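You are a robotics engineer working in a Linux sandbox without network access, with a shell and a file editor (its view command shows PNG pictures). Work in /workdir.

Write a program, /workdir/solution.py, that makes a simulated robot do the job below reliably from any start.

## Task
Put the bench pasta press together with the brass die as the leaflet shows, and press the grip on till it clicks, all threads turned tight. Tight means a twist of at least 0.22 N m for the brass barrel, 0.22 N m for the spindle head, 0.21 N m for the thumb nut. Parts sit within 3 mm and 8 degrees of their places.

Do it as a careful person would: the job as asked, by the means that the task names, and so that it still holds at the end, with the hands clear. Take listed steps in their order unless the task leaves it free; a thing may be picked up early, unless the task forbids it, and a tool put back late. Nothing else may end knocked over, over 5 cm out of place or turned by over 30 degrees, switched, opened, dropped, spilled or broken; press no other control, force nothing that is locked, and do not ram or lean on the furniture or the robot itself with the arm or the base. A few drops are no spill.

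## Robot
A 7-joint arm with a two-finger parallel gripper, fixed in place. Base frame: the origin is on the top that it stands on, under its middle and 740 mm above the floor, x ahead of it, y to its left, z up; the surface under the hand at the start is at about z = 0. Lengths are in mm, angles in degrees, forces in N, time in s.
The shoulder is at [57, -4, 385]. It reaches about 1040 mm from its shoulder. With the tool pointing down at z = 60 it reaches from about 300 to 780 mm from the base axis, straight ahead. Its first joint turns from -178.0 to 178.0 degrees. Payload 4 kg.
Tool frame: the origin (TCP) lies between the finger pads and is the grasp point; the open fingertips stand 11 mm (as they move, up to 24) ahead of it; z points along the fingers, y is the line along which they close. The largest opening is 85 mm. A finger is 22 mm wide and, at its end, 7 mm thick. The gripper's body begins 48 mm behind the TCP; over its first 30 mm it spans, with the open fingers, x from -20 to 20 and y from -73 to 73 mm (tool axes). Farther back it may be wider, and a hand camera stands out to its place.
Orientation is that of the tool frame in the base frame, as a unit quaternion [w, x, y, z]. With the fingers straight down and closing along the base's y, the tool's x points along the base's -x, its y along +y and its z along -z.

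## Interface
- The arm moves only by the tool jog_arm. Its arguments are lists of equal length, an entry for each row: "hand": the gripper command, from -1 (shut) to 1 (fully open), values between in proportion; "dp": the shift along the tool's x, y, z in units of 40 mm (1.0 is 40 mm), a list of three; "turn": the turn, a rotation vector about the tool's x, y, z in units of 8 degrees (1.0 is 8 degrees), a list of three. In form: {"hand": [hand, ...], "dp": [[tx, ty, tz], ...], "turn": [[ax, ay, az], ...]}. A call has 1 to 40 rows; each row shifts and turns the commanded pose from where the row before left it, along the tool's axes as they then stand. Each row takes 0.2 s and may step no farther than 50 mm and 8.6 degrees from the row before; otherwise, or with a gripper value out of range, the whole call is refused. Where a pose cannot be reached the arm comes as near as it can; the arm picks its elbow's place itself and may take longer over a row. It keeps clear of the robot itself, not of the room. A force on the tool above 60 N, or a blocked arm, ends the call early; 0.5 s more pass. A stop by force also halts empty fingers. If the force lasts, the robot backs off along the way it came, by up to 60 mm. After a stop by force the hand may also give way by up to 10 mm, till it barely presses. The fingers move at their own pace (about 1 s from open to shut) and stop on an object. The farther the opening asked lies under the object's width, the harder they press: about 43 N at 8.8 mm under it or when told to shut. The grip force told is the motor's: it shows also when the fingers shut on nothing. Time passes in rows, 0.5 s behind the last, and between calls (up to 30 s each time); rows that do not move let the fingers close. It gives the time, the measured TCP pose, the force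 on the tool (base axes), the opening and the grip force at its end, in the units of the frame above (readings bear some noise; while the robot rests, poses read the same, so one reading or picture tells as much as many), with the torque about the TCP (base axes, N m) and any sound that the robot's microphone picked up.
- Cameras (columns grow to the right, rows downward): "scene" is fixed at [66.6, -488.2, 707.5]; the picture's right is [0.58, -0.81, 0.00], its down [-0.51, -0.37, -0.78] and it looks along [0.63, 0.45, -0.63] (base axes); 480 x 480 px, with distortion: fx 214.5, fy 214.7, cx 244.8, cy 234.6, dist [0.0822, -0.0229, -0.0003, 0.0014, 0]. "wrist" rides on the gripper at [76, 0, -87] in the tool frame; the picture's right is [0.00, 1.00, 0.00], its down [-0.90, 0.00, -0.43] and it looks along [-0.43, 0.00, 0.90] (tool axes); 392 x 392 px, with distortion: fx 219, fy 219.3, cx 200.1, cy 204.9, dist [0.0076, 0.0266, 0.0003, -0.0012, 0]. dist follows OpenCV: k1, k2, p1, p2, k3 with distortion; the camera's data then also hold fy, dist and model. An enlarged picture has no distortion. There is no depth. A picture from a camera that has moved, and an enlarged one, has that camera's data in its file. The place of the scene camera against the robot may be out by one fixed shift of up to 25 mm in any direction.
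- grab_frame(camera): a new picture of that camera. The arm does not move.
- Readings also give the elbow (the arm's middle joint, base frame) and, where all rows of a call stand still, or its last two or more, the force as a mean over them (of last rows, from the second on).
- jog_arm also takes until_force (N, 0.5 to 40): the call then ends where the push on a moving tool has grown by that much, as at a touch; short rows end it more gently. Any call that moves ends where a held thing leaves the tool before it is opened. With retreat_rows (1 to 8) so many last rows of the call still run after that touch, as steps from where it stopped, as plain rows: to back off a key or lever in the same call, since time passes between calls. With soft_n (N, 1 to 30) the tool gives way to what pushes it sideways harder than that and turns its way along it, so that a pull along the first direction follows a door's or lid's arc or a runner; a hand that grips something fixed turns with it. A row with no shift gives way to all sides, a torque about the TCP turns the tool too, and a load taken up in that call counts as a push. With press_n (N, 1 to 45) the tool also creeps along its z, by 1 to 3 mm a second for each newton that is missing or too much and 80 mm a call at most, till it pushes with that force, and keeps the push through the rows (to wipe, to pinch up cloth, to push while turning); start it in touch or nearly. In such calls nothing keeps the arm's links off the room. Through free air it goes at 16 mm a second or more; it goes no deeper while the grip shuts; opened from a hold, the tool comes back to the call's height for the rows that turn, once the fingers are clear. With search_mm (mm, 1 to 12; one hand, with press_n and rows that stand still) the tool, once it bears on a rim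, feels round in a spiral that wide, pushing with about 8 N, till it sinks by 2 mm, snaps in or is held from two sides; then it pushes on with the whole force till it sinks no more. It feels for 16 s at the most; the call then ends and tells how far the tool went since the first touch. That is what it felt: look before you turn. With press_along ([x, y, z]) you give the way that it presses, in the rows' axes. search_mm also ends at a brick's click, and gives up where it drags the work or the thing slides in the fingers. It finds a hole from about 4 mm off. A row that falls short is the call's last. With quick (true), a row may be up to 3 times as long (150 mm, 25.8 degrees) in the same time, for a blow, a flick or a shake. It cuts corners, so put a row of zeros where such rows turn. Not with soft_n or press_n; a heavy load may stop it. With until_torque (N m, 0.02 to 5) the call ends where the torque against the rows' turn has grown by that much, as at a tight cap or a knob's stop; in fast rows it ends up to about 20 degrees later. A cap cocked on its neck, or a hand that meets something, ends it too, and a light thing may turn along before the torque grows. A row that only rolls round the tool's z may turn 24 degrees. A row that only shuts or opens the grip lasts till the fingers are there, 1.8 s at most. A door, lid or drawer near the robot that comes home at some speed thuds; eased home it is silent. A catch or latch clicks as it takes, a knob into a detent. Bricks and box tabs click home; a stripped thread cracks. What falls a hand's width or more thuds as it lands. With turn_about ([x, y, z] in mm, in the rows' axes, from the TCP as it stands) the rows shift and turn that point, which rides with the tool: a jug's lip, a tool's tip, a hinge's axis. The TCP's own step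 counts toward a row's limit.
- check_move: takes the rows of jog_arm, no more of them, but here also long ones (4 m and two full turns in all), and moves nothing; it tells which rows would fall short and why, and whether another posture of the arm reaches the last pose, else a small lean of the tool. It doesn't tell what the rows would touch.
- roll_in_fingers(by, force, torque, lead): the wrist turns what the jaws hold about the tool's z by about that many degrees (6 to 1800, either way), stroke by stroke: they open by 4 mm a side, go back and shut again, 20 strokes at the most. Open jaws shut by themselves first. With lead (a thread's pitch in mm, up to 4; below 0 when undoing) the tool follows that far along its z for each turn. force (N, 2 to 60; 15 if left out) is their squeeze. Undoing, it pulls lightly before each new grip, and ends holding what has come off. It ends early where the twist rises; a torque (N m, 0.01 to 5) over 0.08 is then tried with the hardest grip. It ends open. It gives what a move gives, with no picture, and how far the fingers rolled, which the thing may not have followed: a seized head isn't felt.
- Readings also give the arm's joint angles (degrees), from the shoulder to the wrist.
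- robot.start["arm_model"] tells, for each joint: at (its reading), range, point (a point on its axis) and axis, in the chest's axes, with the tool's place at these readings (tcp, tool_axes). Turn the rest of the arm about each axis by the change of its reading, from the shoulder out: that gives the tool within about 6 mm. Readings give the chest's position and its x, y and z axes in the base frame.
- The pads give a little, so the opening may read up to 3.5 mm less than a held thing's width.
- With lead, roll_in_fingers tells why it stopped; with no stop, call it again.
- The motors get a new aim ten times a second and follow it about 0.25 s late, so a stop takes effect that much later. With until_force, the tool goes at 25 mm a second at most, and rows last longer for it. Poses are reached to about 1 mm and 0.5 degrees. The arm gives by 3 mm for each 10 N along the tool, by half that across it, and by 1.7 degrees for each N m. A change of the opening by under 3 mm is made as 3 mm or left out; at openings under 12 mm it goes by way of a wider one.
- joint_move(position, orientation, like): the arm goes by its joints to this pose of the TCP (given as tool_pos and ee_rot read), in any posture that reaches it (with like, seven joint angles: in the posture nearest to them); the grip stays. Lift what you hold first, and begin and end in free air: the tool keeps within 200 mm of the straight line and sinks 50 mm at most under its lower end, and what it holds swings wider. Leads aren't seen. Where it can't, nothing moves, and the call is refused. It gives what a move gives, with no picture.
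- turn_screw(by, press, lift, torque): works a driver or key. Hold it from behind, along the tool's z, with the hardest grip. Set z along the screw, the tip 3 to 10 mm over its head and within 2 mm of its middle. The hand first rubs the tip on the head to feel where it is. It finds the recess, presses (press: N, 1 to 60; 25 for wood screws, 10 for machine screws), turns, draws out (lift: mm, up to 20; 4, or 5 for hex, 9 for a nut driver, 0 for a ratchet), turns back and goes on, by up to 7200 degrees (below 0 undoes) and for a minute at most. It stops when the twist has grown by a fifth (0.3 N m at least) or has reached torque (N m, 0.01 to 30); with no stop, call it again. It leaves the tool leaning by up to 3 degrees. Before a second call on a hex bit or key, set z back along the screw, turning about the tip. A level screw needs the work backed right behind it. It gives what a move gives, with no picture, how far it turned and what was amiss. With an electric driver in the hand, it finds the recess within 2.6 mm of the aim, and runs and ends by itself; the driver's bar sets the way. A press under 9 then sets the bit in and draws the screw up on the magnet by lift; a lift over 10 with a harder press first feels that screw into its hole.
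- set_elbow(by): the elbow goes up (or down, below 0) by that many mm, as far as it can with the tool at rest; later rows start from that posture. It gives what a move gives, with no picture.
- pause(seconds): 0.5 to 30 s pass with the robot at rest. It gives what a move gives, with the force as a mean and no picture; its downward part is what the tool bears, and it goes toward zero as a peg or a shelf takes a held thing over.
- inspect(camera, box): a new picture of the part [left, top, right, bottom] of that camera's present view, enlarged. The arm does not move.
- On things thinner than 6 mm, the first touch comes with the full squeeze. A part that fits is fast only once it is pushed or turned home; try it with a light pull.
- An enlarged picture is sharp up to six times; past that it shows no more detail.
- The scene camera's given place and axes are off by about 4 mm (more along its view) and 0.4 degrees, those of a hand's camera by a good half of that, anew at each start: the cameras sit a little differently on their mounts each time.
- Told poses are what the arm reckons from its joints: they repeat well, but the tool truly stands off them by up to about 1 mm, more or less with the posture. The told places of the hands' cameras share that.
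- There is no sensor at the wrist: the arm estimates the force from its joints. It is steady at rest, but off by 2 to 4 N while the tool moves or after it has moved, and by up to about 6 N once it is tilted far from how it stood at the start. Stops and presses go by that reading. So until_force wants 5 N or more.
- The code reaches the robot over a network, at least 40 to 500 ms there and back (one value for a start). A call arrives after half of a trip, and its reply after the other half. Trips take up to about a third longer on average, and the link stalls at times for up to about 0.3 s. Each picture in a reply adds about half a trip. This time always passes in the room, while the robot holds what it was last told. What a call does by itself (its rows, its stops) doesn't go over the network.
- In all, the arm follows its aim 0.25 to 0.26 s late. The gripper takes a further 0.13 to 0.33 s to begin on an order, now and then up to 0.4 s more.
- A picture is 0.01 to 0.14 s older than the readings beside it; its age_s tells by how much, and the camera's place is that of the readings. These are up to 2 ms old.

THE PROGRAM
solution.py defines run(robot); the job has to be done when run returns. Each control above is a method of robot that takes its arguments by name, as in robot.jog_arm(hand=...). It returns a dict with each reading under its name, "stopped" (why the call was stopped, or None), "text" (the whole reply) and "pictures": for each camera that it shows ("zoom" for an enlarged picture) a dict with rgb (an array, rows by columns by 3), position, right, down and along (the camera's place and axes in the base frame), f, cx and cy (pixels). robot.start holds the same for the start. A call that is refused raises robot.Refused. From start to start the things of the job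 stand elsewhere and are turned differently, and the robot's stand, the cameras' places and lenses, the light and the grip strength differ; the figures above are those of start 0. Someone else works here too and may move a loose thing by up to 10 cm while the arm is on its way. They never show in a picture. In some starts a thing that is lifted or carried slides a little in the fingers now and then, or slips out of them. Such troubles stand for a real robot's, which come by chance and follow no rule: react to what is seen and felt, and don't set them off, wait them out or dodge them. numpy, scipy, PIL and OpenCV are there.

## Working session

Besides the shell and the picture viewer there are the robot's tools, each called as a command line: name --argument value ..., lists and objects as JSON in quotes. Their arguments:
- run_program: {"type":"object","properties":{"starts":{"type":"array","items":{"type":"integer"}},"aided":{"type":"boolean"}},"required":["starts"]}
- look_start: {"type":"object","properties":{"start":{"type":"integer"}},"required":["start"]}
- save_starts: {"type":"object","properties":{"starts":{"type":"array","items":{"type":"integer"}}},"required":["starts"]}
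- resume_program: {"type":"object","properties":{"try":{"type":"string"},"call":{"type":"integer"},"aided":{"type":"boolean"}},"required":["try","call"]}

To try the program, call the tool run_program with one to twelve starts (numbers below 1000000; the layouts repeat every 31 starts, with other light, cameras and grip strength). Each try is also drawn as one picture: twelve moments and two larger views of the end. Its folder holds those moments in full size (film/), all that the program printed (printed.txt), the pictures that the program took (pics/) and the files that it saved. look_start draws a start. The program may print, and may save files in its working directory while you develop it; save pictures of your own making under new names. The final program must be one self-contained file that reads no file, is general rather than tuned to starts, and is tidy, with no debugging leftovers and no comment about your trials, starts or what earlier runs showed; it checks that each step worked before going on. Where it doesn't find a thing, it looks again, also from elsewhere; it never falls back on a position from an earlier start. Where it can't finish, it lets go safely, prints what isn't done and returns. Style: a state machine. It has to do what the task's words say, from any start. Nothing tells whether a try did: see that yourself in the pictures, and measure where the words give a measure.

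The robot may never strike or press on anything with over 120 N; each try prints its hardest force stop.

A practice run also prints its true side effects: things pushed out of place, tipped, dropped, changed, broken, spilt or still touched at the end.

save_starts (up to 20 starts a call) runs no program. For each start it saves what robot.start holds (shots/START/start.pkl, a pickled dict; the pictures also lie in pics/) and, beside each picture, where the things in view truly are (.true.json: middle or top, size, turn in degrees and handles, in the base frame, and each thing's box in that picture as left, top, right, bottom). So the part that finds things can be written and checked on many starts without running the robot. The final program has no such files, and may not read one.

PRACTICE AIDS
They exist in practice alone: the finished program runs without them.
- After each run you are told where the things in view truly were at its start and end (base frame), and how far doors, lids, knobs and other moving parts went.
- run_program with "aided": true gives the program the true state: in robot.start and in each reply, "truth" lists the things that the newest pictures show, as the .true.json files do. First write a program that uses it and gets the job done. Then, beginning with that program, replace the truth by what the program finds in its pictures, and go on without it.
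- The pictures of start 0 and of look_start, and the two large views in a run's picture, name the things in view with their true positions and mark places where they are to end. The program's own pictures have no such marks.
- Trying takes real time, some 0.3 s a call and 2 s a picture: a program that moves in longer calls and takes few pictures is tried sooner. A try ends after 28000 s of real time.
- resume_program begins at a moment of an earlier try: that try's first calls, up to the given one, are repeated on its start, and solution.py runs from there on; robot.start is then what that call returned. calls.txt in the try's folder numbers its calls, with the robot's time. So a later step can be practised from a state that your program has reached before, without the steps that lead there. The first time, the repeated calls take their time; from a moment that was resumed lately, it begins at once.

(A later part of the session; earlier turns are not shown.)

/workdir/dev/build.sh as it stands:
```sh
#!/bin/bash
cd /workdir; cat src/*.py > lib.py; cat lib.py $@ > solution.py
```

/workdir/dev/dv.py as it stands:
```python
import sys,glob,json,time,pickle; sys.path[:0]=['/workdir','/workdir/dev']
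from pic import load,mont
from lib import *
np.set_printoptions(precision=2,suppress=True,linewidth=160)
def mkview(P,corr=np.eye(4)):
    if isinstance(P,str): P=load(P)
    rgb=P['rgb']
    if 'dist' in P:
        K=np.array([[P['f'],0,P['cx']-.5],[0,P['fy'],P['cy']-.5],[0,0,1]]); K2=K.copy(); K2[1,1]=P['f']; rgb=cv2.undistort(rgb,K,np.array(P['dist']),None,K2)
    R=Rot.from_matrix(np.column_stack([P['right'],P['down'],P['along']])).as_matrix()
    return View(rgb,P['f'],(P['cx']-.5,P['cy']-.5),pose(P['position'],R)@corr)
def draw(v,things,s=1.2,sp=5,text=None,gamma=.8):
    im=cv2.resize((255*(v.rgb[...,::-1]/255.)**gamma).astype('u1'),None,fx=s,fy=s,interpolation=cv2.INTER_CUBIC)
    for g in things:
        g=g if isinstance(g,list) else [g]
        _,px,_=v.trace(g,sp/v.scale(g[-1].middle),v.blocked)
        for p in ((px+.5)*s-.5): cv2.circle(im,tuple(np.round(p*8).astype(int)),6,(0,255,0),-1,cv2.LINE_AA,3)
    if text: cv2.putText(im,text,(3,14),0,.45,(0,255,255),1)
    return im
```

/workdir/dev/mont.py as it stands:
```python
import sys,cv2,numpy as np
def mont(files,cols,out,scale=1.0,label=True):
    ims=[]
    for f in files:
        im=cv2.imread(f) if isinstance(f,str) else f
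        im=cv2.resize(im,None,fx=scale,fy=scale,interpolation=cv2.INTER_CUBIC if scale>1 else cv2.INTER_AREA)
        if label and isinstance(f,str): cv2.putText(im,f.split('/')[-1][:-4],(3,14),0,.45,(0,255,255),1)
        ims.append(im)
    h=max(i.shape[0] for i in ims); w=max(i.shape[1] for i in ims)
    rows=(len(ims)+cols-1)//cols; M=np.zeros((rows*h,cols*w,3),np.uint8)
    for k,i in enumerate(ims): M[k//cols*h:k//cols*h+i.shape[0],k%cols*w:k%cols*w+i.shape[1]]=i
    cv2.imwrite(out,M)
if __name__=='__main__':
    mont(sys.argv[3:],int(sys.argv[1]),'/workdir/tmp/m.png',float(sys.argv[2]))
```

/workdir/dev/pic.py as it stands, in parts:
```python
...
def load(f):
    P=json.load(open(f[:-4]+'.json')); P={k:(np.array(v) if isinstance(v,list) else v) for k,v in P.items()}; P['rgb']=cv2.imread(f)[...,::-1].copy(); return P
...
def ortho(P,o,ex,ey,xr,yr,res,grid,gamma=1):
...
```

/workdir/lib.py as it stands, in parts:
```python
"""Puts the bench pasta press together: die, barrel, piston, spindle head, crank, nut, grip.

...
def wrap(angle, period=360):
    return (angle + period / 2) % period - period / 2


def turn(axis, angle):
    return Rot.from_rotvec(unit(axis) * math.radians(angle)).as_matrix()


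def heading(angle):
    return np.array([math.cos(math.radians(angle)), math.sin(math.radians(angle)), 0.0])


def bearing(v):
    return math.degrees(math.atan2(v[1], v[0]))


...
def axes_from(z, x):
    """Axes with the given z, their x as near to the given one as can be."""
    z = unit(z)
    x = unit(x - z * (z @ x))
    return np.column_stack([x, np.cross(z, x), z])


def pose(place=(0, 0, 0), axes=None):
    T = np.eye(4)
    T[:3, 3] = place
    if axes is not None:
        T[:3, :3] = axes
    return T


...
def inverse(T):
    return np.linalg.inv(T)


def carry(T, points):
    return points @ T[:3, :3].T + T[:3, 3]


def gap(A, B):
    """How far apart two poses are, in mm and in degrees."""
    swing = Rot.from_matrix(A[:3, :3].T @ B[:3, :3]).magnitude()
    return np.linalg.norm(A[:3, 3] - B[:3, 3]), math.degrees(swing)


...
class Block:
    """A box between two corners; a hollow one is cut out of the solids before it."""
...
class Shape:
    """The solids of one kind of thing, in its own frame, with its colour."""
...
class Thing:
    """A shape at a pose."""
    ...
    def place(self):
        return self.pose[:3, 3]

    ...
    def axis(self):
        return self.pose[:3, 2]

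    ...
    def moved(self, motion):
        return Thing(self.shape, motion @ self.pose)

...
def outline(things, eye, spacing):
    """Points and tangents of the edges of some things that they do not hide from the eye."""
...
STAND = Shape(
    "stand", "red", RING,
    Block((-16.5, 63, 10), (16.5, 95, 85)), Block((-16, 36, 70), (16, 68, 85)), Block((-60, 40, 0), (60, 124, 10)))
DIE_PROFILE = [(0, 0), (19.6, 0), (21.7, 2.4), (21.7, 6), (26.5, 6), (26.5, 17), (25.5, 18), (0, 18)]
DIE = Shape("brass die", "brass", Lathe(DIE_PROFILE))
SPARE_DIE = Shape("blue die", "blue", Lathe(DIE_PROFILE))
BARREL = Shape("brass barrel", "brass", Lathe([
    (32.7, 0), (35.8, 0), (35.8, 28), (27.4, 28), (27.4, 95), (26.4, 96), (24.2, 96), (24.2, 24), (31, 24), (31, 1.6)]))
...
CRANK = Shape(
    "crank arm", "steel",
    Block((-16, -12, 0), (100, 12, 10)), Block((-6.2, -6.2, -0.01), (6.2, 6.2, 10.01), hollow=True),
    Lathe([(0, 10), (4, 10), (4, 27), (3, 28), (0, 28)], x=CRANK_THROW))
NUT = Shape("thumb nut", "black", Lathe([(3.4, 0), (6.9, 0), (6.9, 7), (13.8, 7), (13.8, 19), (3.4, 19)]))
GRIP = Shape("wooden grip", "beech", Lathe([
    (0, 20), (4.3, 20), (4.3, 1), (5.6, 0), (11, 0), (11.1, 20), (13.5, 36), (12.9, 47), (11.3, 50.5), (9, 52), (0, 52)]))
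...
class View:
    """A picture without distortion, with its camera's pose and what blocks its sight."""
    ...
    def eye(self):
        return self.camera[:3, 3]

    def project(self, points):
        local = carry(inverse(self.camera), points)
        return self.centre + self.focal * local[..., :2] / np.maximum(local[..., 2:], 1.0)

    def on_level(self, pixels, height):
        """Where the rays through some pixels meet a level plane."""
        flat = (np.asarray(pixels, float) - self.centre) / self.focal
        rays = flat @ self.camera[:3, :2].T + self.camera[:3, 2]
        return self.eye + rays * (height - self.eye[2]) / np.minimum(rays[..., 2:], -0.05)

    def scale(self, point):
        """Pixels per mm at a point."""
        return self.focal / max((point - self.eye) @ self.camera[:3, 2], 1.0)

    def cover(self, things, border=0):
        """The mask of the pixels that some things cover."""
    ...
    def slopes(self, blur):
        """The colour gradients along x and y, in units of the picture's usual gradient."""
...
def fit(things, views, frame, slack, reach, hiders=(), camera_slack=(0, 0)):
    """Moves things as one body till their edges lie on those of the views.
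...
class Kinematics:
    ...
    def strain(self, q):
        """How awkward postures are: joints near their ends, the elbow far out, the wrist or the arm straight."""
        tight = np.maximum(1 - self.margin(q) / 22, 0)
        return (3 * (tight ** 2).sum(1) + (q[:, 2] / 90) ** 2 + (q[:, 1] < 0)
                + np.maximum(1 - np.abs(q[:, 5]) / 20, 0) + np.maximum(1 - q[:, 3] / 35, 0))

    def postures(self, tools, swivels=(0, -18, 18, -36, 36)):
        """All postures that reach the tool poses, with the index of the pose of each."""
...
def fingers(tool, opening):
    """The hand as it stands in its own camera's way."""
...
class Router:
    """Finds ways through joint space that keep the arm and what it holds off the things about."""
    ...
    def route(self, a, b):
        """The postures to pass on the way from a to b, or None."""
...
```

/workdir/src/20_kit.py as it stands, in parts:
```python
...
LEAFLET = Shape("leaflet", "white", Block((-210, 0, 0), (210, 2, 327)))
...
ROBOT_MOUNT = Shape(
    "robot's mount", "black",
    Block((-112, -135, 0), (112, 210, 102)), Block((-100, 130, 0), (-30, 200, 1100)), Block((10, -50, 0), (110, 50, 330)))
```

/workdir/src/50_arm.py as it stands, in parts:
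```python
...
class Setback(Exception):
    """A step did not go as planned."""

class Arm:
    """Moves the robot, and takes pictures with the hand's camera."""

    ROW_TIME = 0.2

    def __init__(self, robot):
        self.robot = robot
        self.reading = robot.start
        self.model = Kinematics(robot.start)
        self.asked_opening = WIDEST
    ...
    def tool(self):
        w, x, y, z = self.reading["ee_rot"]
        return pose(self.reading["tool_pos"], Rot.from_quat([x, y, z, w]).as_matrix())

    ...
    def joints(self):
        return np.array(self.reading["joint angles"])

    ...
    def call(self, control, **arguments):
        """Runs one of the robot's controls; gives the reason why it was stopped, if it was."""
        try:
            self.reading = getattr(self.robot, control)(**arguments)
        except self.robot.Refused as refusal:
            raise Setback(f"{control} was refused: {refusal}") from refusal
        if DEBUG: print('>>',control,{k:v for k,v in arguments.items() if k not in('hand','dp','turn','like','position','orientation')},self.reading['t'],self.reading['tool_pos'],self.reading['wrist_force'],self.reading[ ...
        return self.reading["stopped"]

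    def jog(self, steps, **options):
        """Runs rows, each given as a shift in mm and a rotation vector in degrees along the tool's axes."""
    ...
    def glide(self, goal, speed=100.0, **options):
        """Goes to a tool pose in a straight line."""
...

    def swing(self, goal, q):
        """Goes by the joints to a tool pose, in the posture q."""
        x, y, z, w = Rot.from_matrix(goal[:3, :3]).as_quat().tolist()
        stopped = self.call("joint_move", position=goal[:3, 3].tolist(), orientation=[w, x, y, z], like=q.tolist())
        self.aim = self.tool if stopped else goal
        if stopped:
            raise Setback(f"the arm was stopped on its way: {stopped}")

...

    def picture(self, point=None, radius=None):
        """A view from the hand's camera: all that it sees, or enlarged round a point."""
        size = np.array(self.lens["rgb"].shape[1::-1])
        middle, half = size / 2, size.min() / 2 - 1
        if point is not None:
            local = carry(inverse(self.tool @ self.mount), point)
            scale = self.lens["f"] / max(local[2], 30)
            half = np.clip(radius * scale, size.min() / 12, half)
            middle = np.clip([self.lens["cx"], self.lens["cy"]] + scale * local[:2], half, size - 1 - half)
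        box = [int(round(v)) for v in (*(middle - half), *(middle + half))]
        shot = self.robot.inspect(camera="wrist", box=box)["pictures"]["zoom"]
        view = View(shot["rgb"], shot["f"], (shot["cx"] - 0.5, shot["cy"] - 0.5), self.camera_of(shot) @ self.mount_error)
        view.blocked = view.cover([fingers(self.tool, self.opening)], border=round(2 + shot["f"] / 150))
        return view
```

View /workdir/tmp/m.png

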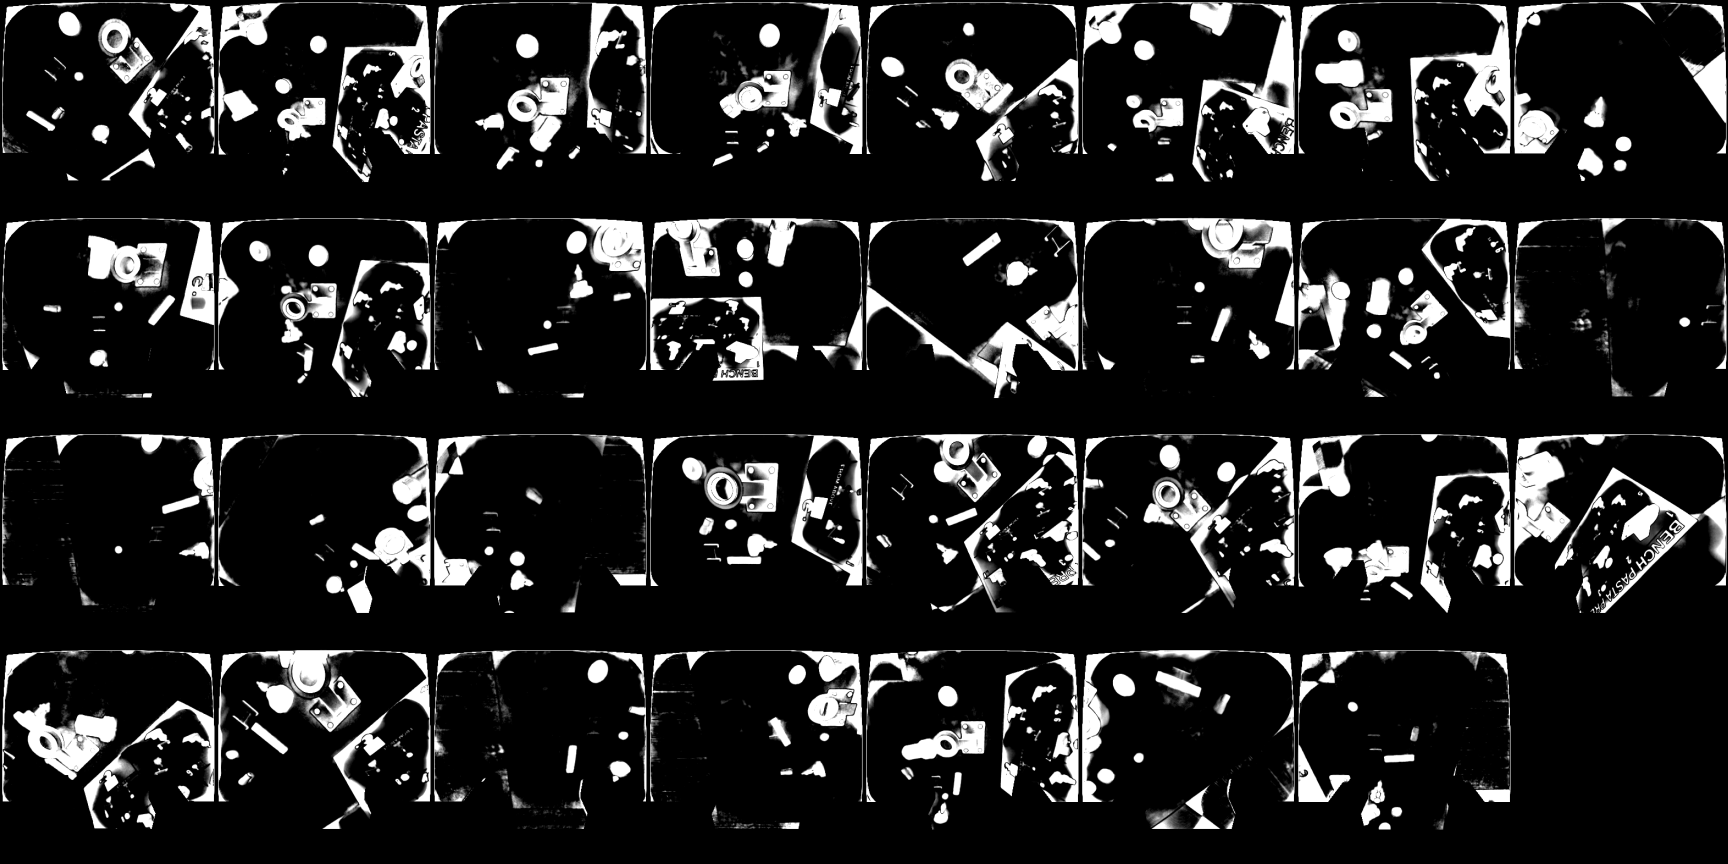

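```bash
cd /workdir; cat > src/35_find.py <<'EOF'
# ---------------------------------------------------------------- finding things on the table

def resting(shape, tilt=0.0, roll=0.0, lift=0.0):
    """A shape lying on the table with its middle over the origin, tipped towards x."""
    axes = turn(Y, tilt) @ turn(X, roll)
    middle = axes @ shape.middle
    return pose((-middle[0], -middle[1], lift - (shape.corners @ axes[2]).min()), axes)


def against_table(view):
    """Each pixel's colour as the logarithm of its ratio to the bare table round it."""
    colour = np.log(cv2.GaussianBlur(view.rgb.astype(np.float32), (0, 0), 0.7) + 8)
    tint = colour - colour.mean(2, keepdims=True)
    wooden = (view.blocked == 0) & (tint[..., 0] > tint[..., 1]) & (tint[..., 1] > tint[..., 2])
    if wooden.sum() < 100:
        return np.zeros_like(colour)
    ratio = colour - np.median(colour[wooden], axis=0)
    shrink = max(1.0, view.focal / view.eye[2] * 8)
    for limit in (2.5, 1.5):
        bare = (unlikeness(ratio) < limit) & (view.blocked == 0)
        sums = np.dstack([colour, np.ones(bare.shape, np.float32)]) * bare[..., None]
        sums = cv2.resize(sums, None, fx=1 / shrink, fy=1 / shrink, interpolation=cv2.INTER_AREA)
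        sums = cv2.GaussianBlur(sums, (0, 0), 3) + 0.05 * cv2.GaussianBlur(sums, (0, 0), 12) + 1e-3 * sums.mean((0, 1))
        ratio = colour - cv2.resize(sums[..., :3] / (sums[..., 3:] + 1e-9), bare.shape[::-1])
    return ratio


def unlikeness(ratio):
    """Over one where a colour is more than the table's grain or a shadow."""
    light = ratio.mean(-1)
    tint = np.linalg.norm(ratio - light[..., None], axis=-1)
    return np.hypot(tint / 0.07, light / np.where(light > 0, 0.16, 0.26))


def oddness(view):
    return np.clip((unlikeness(against_table(view)) - 1) / 1.2, 0, 1) * (view.blocked == 0)


def redness(view):
    red, green, blue = np.log(view.rgb.astype(np.float32) + 8).transpose(2, 0, 1)
    return np.clip((red - green - np.abs(green - blue) - 0.25) / 0.2, 0, 1) * (view.blocked == 0)


def spots(view, strength, size, height, least):
    """The places on a level where a map has its blobs of about some size, the strongest first."""
    sigma = size * view.focal / (view.eye[2] - height) / 2
    smooth = cv2.GaussianBlur(strength.astype(np.float32), (0, 0), sigma)
    blobs = smooth - 0.8 * cv2.GaussianBlur(smooth, (0, 0), 4 * sigma)
    window = np.ones((2 * math.ceil(1.5 * sigma) + 1,) * 2, np.uint8)
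    rows, columns = np.nonzero((blobs >= cv2.dilate(blobs, window)) & (blobs > least))
    order = np.argsort(-blobs[rows, columns])
    return view.on_level(np.column_stack([columns, rows])[order], height)


class Scan:
    """A view made ready for trying many outlines at many places."""

    BINS = 12

    def __init__(self, view, point, grain, fill):
        """`grain` is the size of a pixel in mm; `fill` tells how well each pixel suits the things sought."""
        factor = min(1.0, 1 / (grain * view.scale(point)))
        size = tuple(round(factor * n) for n in view.rgb.shape[1::-1])
        factor = size[0] / view.rgb.shape[1]
        shrink = lambda picture: cv2.resize(picture, size, interpolation=cv2.INTER_AREA)
        self.view = View(shrink(view.rgb), view.focal * factor, (view.centre + 0.5) * factor - 0.5, view.camera)
        self.grain = 1 / self.view.scale(point)
        self.margin = max(size)
        unseen = shrink(view.blocked.astype(np.float32)) > 0
        dx, dy = self.view.slopes(1.0)
        maps = []
        for nx, ny, _ in (heading(180 * k / self.BINS) for k in range(self.BINS)):
            across, along = np.linalg.norm(dx * nx + dy * ny, axis=2), np.linalg.norm(dx * ny - dy * nx, axis=2)
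            clear = np.maximum(across - 2 * along - 1.5, 0)
            maps.append(cv2.GaussianBlur(cv2.dilate(clear / (clear + 3), np.ones((3, 3))), (0, 0), 1.0))
        maps.append(shrink(fill.astype(np.float32)))
        maps = np.where(unseen, 0.3, maps).astype(np.float32)
        self.maps = np.pad(maps, [(0, 0)] + [(self.margin, self.margin)] * 2, constant_values=0.3)

    def _sums(self, layers, pixels, shifts):
        _, height, width = self.maps.shape
        cells = np.round(pixels).astype(int) + self.margin
        index = (layers * height + cells[:, 1]) * width + cells[:, 0]
        return self.maps.take(index[:, None] + shifts @ [1, width], mode="clip").mean(0)

    def slide(self, thing, span):
        """Slides a thing over the table by up to `span`; gives how well it fits at the best place, and that thing."""
        view = self.view
        points, tangents = outline([thing], view.eye, 4 * self.grain)
        pixels = view.project(points)
        along = view.project(points + 0.1 * tangents) - pixels
        bins = np.round(np.arctan2(along[:, 0], -along[:, 1]) / np.pi * self.BINS).astype(int) % self.BINS
        inside = view.cover([thing])
        if inside.sum() < 20:
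            return 0.0, thing
        round_it = cv2.dilate(inside, np.ones((11, 11))) - cv2.dilate(inside, np.ones((5, 5)))
        steps = np.arange(-math.ceil(span / self.grain / 2), math.ceil(span / self.grain / 2) + 1) * 2
        shifts = np.stack(np.meshgrid(steps, steps), -1).reshape(-1, 2)
        score = self._sums(bins, pixels, shifts)
        for mask, weight in ((inside, 0.5), (round_it, -0.3)):
            cells = np.argwhere(mask)[:, ::-1]
            score += weight * self._sums(self.BINS, cells[::len(cells) // 60 + 1], shifts)
        best = np.argmax(score)
        found = view.on_level(view.project(thing.middle) + shifts[best], thing.middle[2])
        return float(score[best]), thing.moved(pose(found - thing.middle))

    def best(self, shape, rest, point, span, yaws, keep=2):
        """The best few ways, well apart in their turn, that a shape could rest near a point."""
        point = self.view.on_level(self.view.project(point), carry(rest, shape.middle)[2]) * [1, 1, 0]
        tried = [(*self.slide(Thing(shape, pose(point, turn(Z, yaw)) @ rest), span), yaw) for yaw in yaws]
        kept = []
        for score, thing, yaw in sorted(tried, key=lambda entry: -entry[0]):
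            if len(kept) < keep and all(abs(wrap(yaw - other)) > 45 for _, _, other in kept):
                kept.append((score, thing, yaw))
        return [entry[:2] for entry in kept]


EOF
dev/build.sh; cat > tmp/st.py <<'EOF'
import sys; sys.path.insert(0,'dev')
from dv import *
ims=[]
for k in range(31):
    s=pickle.load(open(f'shots/{k}/start.pkl','rb')); v=mkview(f'shots/{k}/pics/000_wrist.png')
    w,x,y,z=s['ee_rot']; T=pose(s['tool_pos'],Rot.from_quat([x,y,z,w]).as_matrix())
    v.blocked=v.cover([fingers(T,85)],4)|cv2.dilate((v.rgb.sum(2)==0).astype('u1'),np.ones((5,5)))
    red=redness(v); P=spots(v,red,70,50,.08); out=[]; t0=time.time()
    for p in P[:3]:
        sc=Scan(v,p,2.2,red)
        for c,t in sc.best(STAND,resting(STAND),p,45,range(0,360,10),1):
            c,t=sc.slide(t,10)
            r=fit([t],[v],pose(t.middle),[8,8,0,0,0,8],5); out.append((r.score,c,t.moved(r.motion)))
    print(k,len(P),round(time.time()-t0,1),[(round(float(a),2),round(b,2),t.place[:2].round(),round(bearing(t.pose[:3,0]))) for a,b,t in out])
    out.sort(key=lambda e:-e[0])
    v.rgb=v.rgb.copy(); v.rgb[red>.5]=(255,0,255)
    ims.append(draw(v,[o[2] for o in out[:1]],1,text=str(k)))
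mont(ims,8,'tmp/m.png',.6)
EOF
python3 tmp/st.py
```

```text
0 1 0.3 [(0.81, 0.81, array([417.,   6.]), -45)]
1 2 0.6 [(0.8, 0.93, array([384., 301.]), 0), (0.23, 0.58, array([291., 793.]), 153)]
2 1 0.2 [(0.78, 0.96, array([390., 251.]), 0)]
3 2 0.5 [(0.81, 0.88, array([441., 249.]), 0), (0.22, 0.32, array([373., 538.]), -98)]
4 1 0.2 [(0.75, 0.8, array([489., -63.]), -45)]
5 2 0.5 [(0.77, 0.87, array([388., 300.]), 0), (0.34, 0.47, array([493., 774.]), 128)]
6 2 0.5 [(0.83, 0.96, array([339., 304.]), 0), (0.27, 0.59, array([235., 708.]), -63)]
7 1 0.2 [(0.69, 0.88, array([500.,  74.]), -135)]
8 2 0.4 [(0.84, 0.96, array([391., 298.]), 0), (0.43, 0.58, array([510., 614.]), 82)]
9 2 0.5 [(0.82, 0.87, array([390., 297.]), 0), (0.42, 0.66, array([321., 716.]), -57)]
10 1 0.2 [(0.75, 0.76, array([386., 302.]), 0)]
11 2 0.5 [(0.81, 0.87, array([ 250., -340.]), -90), (0.34, 0.58, array([ 639., -175.]), -129)]
12 1 0.3 [(0.8, 0.84, array([576., 147.]), -135)]
13 1 0.2 [(0.75, 0.78, array([392., 201.]), 0)]
14 2 0.5 [(0.8, 0.98, array([ 67., 487.]), 45), (0.38, 0.34, array([-36., 823.]), -135)]
15 0 0.0 []
16 1 0.2 [(0.75, 0.67, array([388., 202.]), 1)]
17 1 0.2 [(0.73, 0.87, array([ 421., -138.]), -45)]
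18 1 0.3 [(0.63, 0.67, array([459., 146.]), -179)]
19 2 0.4 [(0.89, 0.91, array([395., 249.]), -1), (0.29, 0.33, array([422., 574.]), 172)]
20 2 0.5 [(0.89, 0.82, array([345.,   8.]), -45), (0.21, 0.32, array([562., 113.]), -68)]
21 1 0.2 [(0.8, 0.8, array([486., -66.]), -45)]
22 2 0.5 [(0.8, 0.87, array([390., 300.]), -1), (0.36, 0.63, array([205., 712.]), -18)]
23 2 0.5 [(0.79, 0.83, array([486., -62.]), -45), (0.28, 0.44, array([587., 363.]), 145)]
24 1 0.2 [(0.72, 0.88, array([455., -31.]), -46)]
25 2 0.4 [(0.86, 0.8, array([417.,   6.]), -45), (0.2, 0.34, array([560., 154.]), 137)]
26 0 0.0 []
27 1 0.3 [(0.71, 0.94, array([391., 301.]), -1)]
28 2 0.5 [(0.84, 0.99, array([288., 302.]), 0), (0.43, 0.41, array([262., 741.]), 77)]
29 1 0.2 [(0.73, 0.57, array([ 503., -218.]), 138)]
30 1 0.3 [(0.75, 0.54, array([512., 192.]), -179)]
```

View /workdir/tmp/m.png

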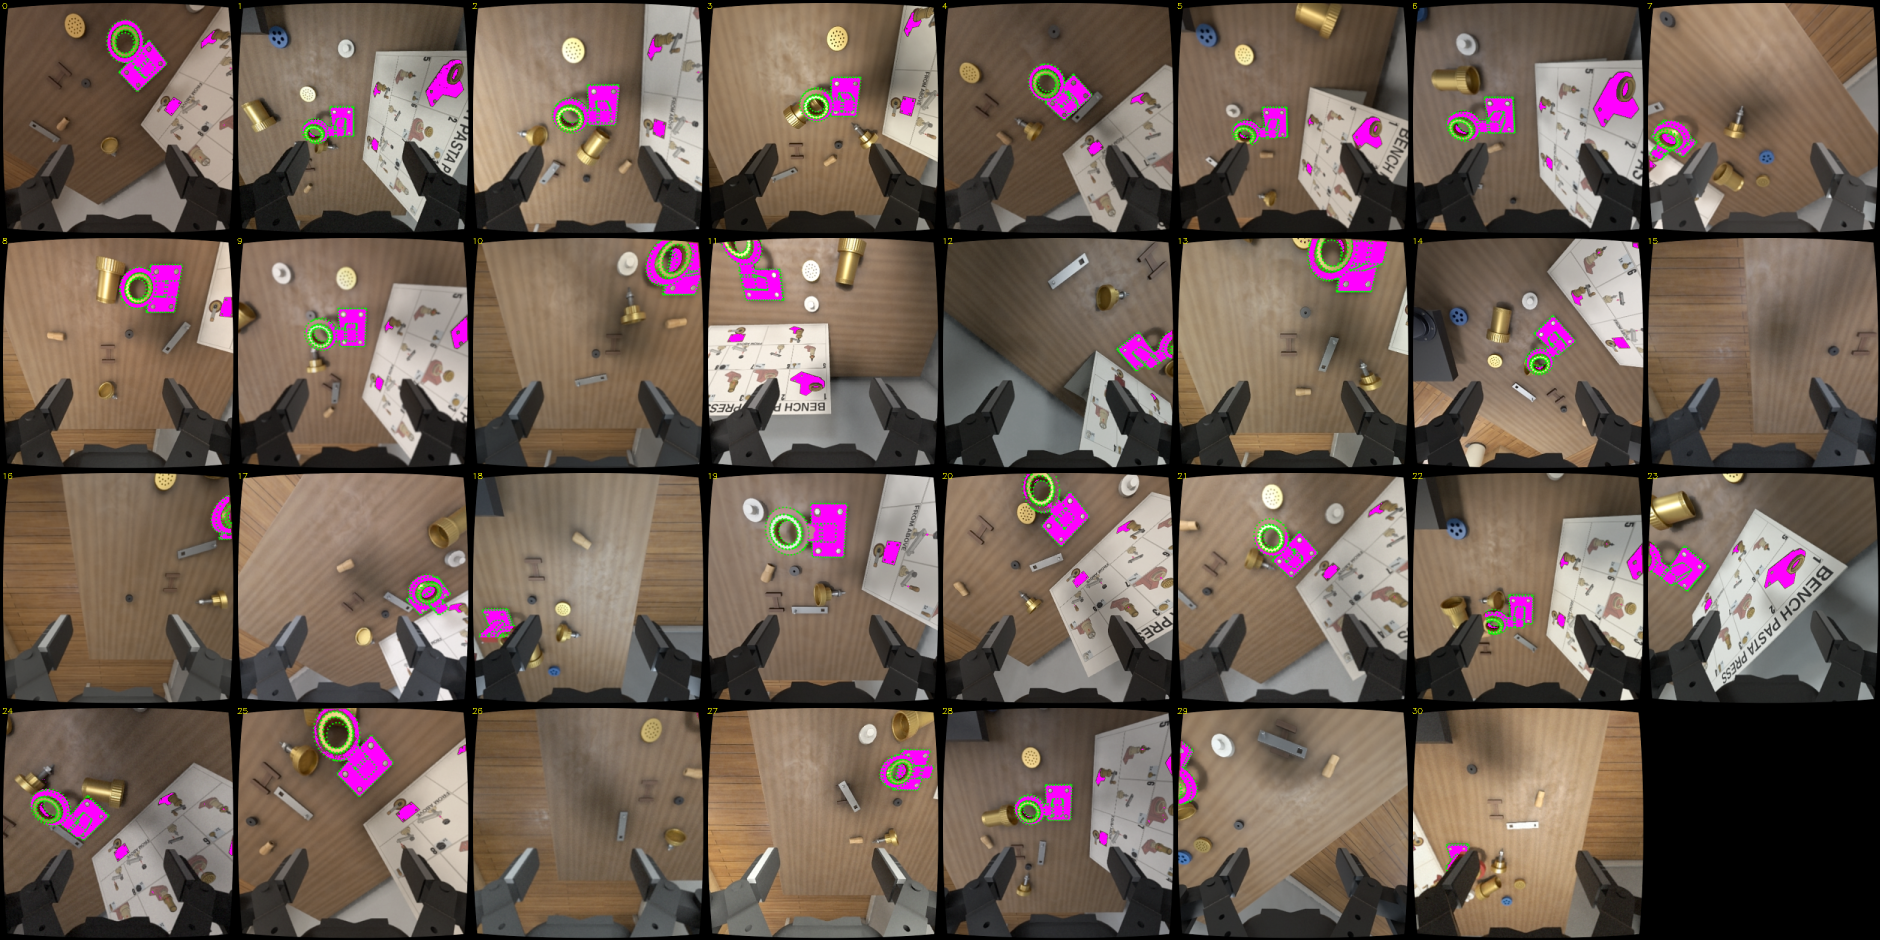

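```bash
cd /workdir; cat > dev/lay.py <<'EOF'
from dv import *
ST={0:(417,6,-45),1:(389,300,0),2:(390,251,0),3:(441,249,0),4:(489,-63,-45),5:(388,300,0),6:(339,304,0),7:(500,74,-135),8:(391,298,0),9:(390,297,0),10:(388,301,0),11:(250,-340,-90),12:(576,147,-135),13:(392,201,0),14:(67,487,45),16:(388,202,0),17:(421,-138,-45),18:(459,146,180),19:(392,249,0),20:(345,8,-45),21:(486,-66,-45),22:(390,300,0),23:(486,-62,-45),24:(455,-31,-45),25:(417,6,-45),27:(391,301,0),28:(288,302,0),30:(512,192,180)}
def stand(k): x,y,a=ST[k]; return Thing(STAND,pose([x,y,0],turn(Z,a)))
def truth(k):
    th={}
    for c in ('scene','wrist'):
        for t in json.load(open(f'/workdir/shots/{k}/pics/000_{c}.true.json'))['things']: th[t['name']]=t
    return th
def startview(k):
    s=pickle.load(open(f'/workdir/shots/{k}/start.pkl','rb')); v=mkview(f'/workdir/shots/{k}/pics/000_wrist.png')
    w,x,y,z=s['ee_rot']; T=pose(s['tool_pos'],Rot.from_quat([x,y,z,w]).as_matrix())
    v.blocked=v.cover([fingers(T,85)],4)|cv2.dilate((v.rgb.sum(2)==0).astype('u1'),np.ones((5,5)))
    return v
EOF
python3 - <<'EOF'
import sys; sys.path.insert(0,'dev')
from lay import *
im=np.full((900,1400,3),255,'u1')
col={'brass die':(0,200,255),'piston':(150,150,150),'crank arm':(255,100,0),'brass barrel':(0,140,200),'spindle head':(0,0,255),'thumb nut':(0,0,0),'wooden grip':(0,180,0),'blue die':(255,0,0),'crank rest':(120,0,120),'leaflet':(255,200,200)}
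P=lambda u:(int(700+u[0]),int(420-u[1]))
for k in ST:
    S=inverse(stand(k).pose); th=truth(k); b=carry(S,np.zeros(3))
    cv2.putText(im,str(k),P(b),0,.5,(0,0,0),1)
    for n,t in th.items(): cv2.circle(im,P(carry(S,np.array(t['centre']))),4,col[n],-1)
    if 'leaflet' in th: print(k,carry(S,np.array(th['leaflet']['centre'])),wrap(th['leaflet']['yaw']-ST[k][2]),'base',b[:2],round(wrap(-ST[k][2])))
for r in (42,200,400): cv2.circle(im,P((0,0)),r,(200,200,200),1)
cv2.imwrite('tmp/m.png',im)
EOF
```

```text
0 [-96.87 258.09 133.  ] 16.0 base [-290.62 -299.11] 45
1 [-19. 274. 133.] -4.0 base [-389. -300.] 0
2 [-54. 282. 133.] 7.0 base [-390. -251.] 0
3 [-85. 311. 133.] 2.0 base [-441. -249.] 0
4 [-52.33 306.88 133.  ] 3.0 base [-390.32 -301.23] 45
5 [ 89. 283. 133.] -5.0 base [-388. -300.] 0
6 [ 51. 295. 133.] 4.0 base [-339. -304.] 0
9 [ 99. 258. 133.] -11.0 base [-390. -297.] 0
11 [  1. 300. 133.] 1.0 base [-340. -250.] 90
13 [  2. 306. 133.] 2.0 base [-392. -201.] 0
14 [ 46.67 287.09 133.  ] -1.0 base [-391.74 -296.98] -45
19 [-46. 299. 133.] -5.0 base [-392. -249.] 0
20 [ -8.49 298.4  133.  ] 0.0 base [-238.29 -249.61] 45
21 [-145.66  237.59  133.  ] 5.0 base [-390.32 -296.98] 45
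22 [-80. 290. 133.] -3.0 base [-390. -300.] 0
23 [-82.02 251.73 133.  ] 9.0 base [-387.49 -299.81] 45
24 [-114.55  281.43  133.  ] 1.0 base [-343.65 -299.81] 45
25 [-96.87 296.28 133.  ] -2.0 base [-290.62 -299.11] 45
28 [ 14. 291. 133.] 3.0 base [-288. -302.] 0
```

View /workdir/tmp/m.png

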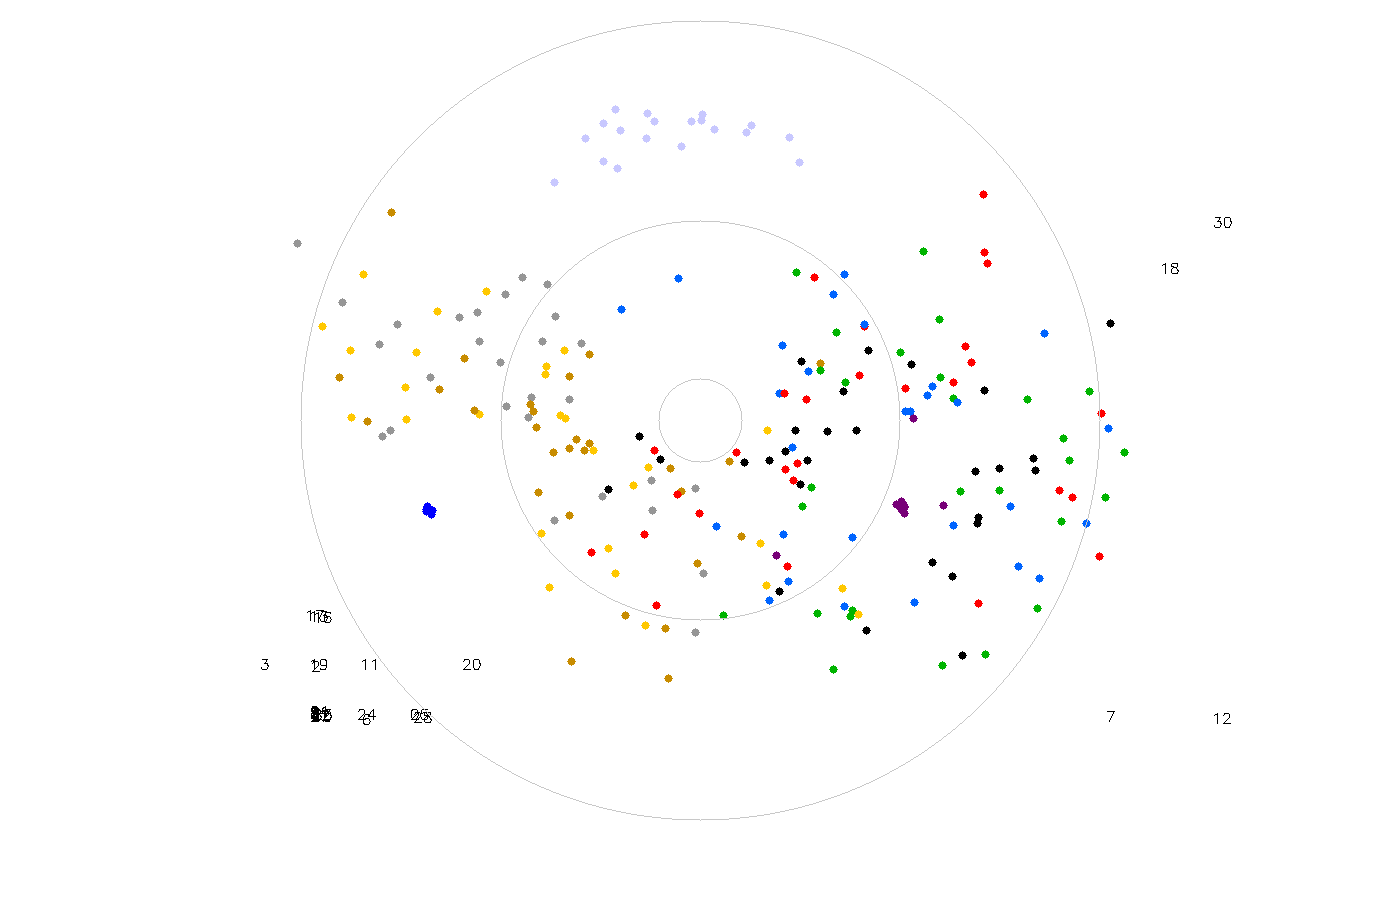

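```bash
cd /workdir; python3 - <<'EOF'
import sys; sys.path.insert(0,'dev')
from lay import *
from pic import ortho
ims=[]
for k in (1,7,11,18):
    P=load(f'shots/{k}/pics/000_scene.png'); S=stand(k).pose
    ims.append(cv2.resize(cv2.imread(f'shots/{k}/pics/000_scene.png'),(450,450)))
    for z in (0,-740):
        ims.append(ortho(P,S[:3,3]+Z*z,S[:3,0],S[:3,1],(-1125,1125),(-1125,1125),5,250,.8))
mont(ims,3,'tmp/m.png',1)
EOF
```

```text
(no output)
```

View /workdir/tmp/m.png

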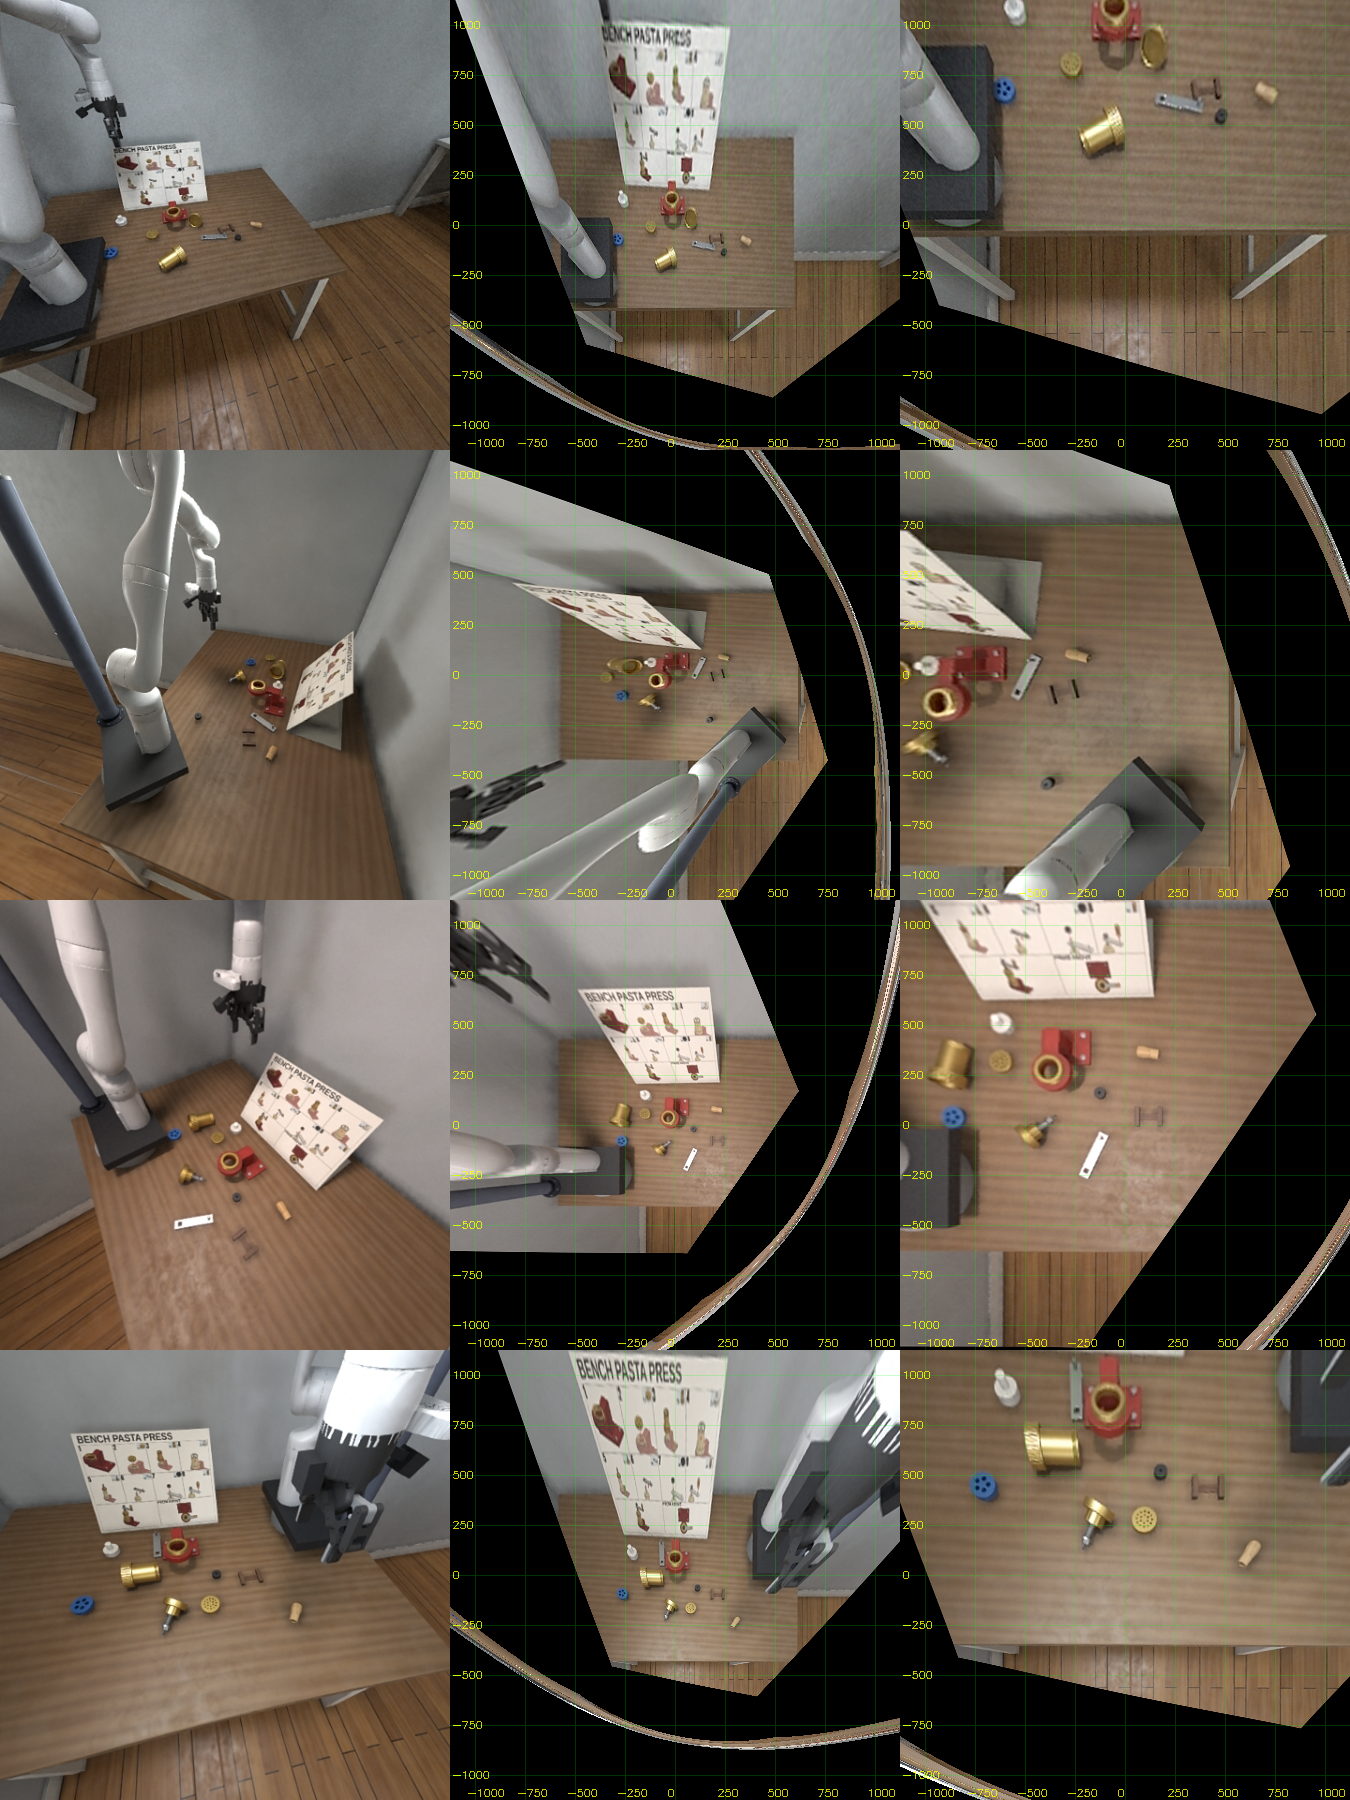

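```bash
cd /workdir
python3 - <<'EOF'
s=open('src/50_arm.py').read()
i=s.index("    def swing(self"); j=s.index("    def picture(self")
s=s[:i]+'''    def swing(self, q):
        """Goes by the joints to a posture; tells whether the robot found a way."""
        goal = self.model.tools(q[None])[0]
        x, y, z, w = Rot.from_matrix(goal[:3, :3]).as_quat().tolist()
        try:
            stopped = self.call("joint_move", position=goal[:3, 3].tolist(), orientation=[w, x, y, z], like=q.tolist())
        except Refusal:
            return False
        self.aim = self.tool if stopped else goal
        if stopped:
            raise Setback(f"the arm was stopped on its way: {stopped}")
        return True

    def trail(self, path, speed):
        """Leads the tool by rows along the poses that a close series of postures gives it."""
        tools, steps, at, last = self.model.tools(path), [], self.aim, 0
        for k in range(1, len(path)):
            ahead = min(k + 1, len(path) - 1)
            far, wide = gap(at, tools[ahead])
            if k == ahead or max(far, 5.5 * wide, 4.5 * np.abs(path[ahead] - path[last]).max()) > speed * self.ROW_TIME:
                change = inverse(at) @ tools[k]
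                steps.append(np.append(change[:3, 3], Rot.from_matrix(change[:3, :3]).as_rotvec(degrees=True)))
                at, last = tools[k], k
        stopped = self.jog(steps)
        if stopped:
            raise Setback(f"the arm was stopped on its way: {stopped}")

    def follow(self, stops, speed=210.0):
        """Passes through postures. Rows steer the tool; joint moves flip the wrist and mend a straying elbow."""
        path = [self.joints]
        for stop in stops:
            path += list(np.linspace(path[-1], stop, 2 * math.ceil(np.abs(stop - path[-1]).max()) + 2)[1:])
        path = np.array(path)
        way = np.append(0, np.cumsum(np.abs(np.diff(path[:, :6], axis=0)).max(1)))
        ends = np.searchsorted(way, np.linspace(0, way[-1], math.ceil(way[-1] / 55) + 1))
        for first, last in zip([0, *ends[1:-1]], [*ends[1:-1], len(path) - 1]):
            leg = path[first:last + 1]
            if np.abs(leg[:, 5]).min() < 8 and self.swing(leg[-1]):
                continue
            self.trail(leg, speed)
            if np.abs(self.joints - leg[-1]).max() > 12:
                self.swing(leg[-1])

    def roll(self, angle, **options):
        """Turns the tool about its own axis."""
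        count = math.ceil(abs(angle) / 20)
        return self.jog([[0, 0, 0, 0, 0, angle / count]] * count, **options) if count else None

'''+s[j:]
s=s.replace('''class Arm:
''','''class Refusal(Setback):
    """The robot would not take an order."""


class Arm:
''').replace('raise Setback(f"{control} was refused','raise Refusal(f"{control} was refused')
s=s.replace("self.reading['opening'],self.reading['grip_force'],{k","self.reading['opening'],self.reading['grip_force'],np.round(self.joints).astype(int).tolist(),{k")
open('src/50_arm.py','w').write(s)
s=open('src/20_kit.py').read()
s=s.rstrip('\n')+'''
WALLS = Shape("walls", "grey", Block((-900, 440, -100), (900, 900, 1500)), Block((-900, -900, -100), (-590, 900, 1500)))


'''
open('src/20_kit.py','w').write(s)
EOF
cat > dev/t_survey.py <<'EOF'
np.set_printoptions(precision=2,suppress=True,linewidth=200)
import pickle,time
def run(robot):
    a=Arm(robot); t0=time.time(); W=[Thing(ROBOT_MOUNT,np.eye(4))]; D={'views':[]}
    def keep(tag,v,**k): D['views'].append(dict(tag=tag,rgb=v.rgb,focal=v.focal,centre=v.centre,camera=v.camera,blocked=v.blocked,tool=a.tool,**k)); return v
    def go(goals):
        goals=np.array(goals).reshape(-1,4,4); q,i=a.model.postures(goals); r=Router(a.model,W,a.opening)
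        for k in np.argsort(a.model.strain(q)+np.abs(q-a.joints).max(1)/200)[:4]:
            st=r.route(a.joints,q[k])
            if st: a.follow(st); return
        raise Setback('no way')
    def find():
        v=keep('start',a.picture())
        for p in spots(v,redness(v),70,50,.08)[:3]:
            c=keep('startzoom',a.picture(p,170)); sc=Scan(c,p,2.2,redness(c))
            (s,t),=sc.best(STAND,resting(STAND),p,50,range(0,360,10),1); s,t=sc.slide(t,10)
            r=fit([t],[c],pose(t.middle),[8,8,0,0,0,8],5); print('stand',s,r.score,t.place)
            if s>.65 and r.score>.5: return t.moved(r.motion)
    st=find()
    if st is None:
        a.glide(pose(Z*(450-a.tool[2,3]))@a.aim,200)
        for k in (120,-240):
            a.roll(k if a.joints[6]<0 else -k) if k==120 else a.roll(-120 if a.joints[6]>0 else 120)
            st=find()
            if st: break
    W+=[st,Thing(WALLS,st.pose)]; yaw=bearing(st.pose[:3,1])
    def down(h,face): return pose(st.place+Z*h,axes_from(-Z,-heading(face)))
    V=[]
    for h,f in ((470,0),(470,120),(170,120),(170,240),(170,0)):
        go(down(h,yaw+f)); V.append(keep('cal',a.picture(st.place+Z*95,55 if h<200 else 70)))
    r=fit([st],V,pose(st.place+Z*90),[8,8,0,0,0,3],5,camera_slack=(3,.4)); a.mount_error=r.camera; st=st.moved(r.motion); W[1]=st
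    print('CAL',r.score,r.camera[:3,3],st.place,time.time()-t0); D['stand']=st.pose; D['mount_error']=r.camera
    truth={}
    for f in (0,120,240):
        go(down(470,yaw+f)); v=keep('over',a.picture()); 
        for t in robot.grab_frame(camera='wrist').get('truth',[]): truth[t['name']]=t
        hide=[st,W[0]]
        if 'leaflet' in truth:
            t=truth['leaflet']; R=turn(Z,t['yaw'])@turn(X,-36); hide.append(Thing(LEAFLET,pose(np.array(t['centre'])-R@LEAFLET.middle,R)))
        odd=oddness(v)*(v.cover(hide,3)==0)
        n=0
        for p in spots(v,odd,26,15,.08):
            u=carry(inverse(st.pose),p)
            if abs(u[0])<560 and -390<u[1]<330 and n<14 and (f==0 or n<9):
                keep('spot',a.picture(p,85),spot=p); n+=1
    D['truth']=truth; pickle.dump(D,open('survey.pkl','wb')); print('time',time.time()-t0)
EOF
dev/build.sh dev/t_survey.py
```

```text
(no output)
```

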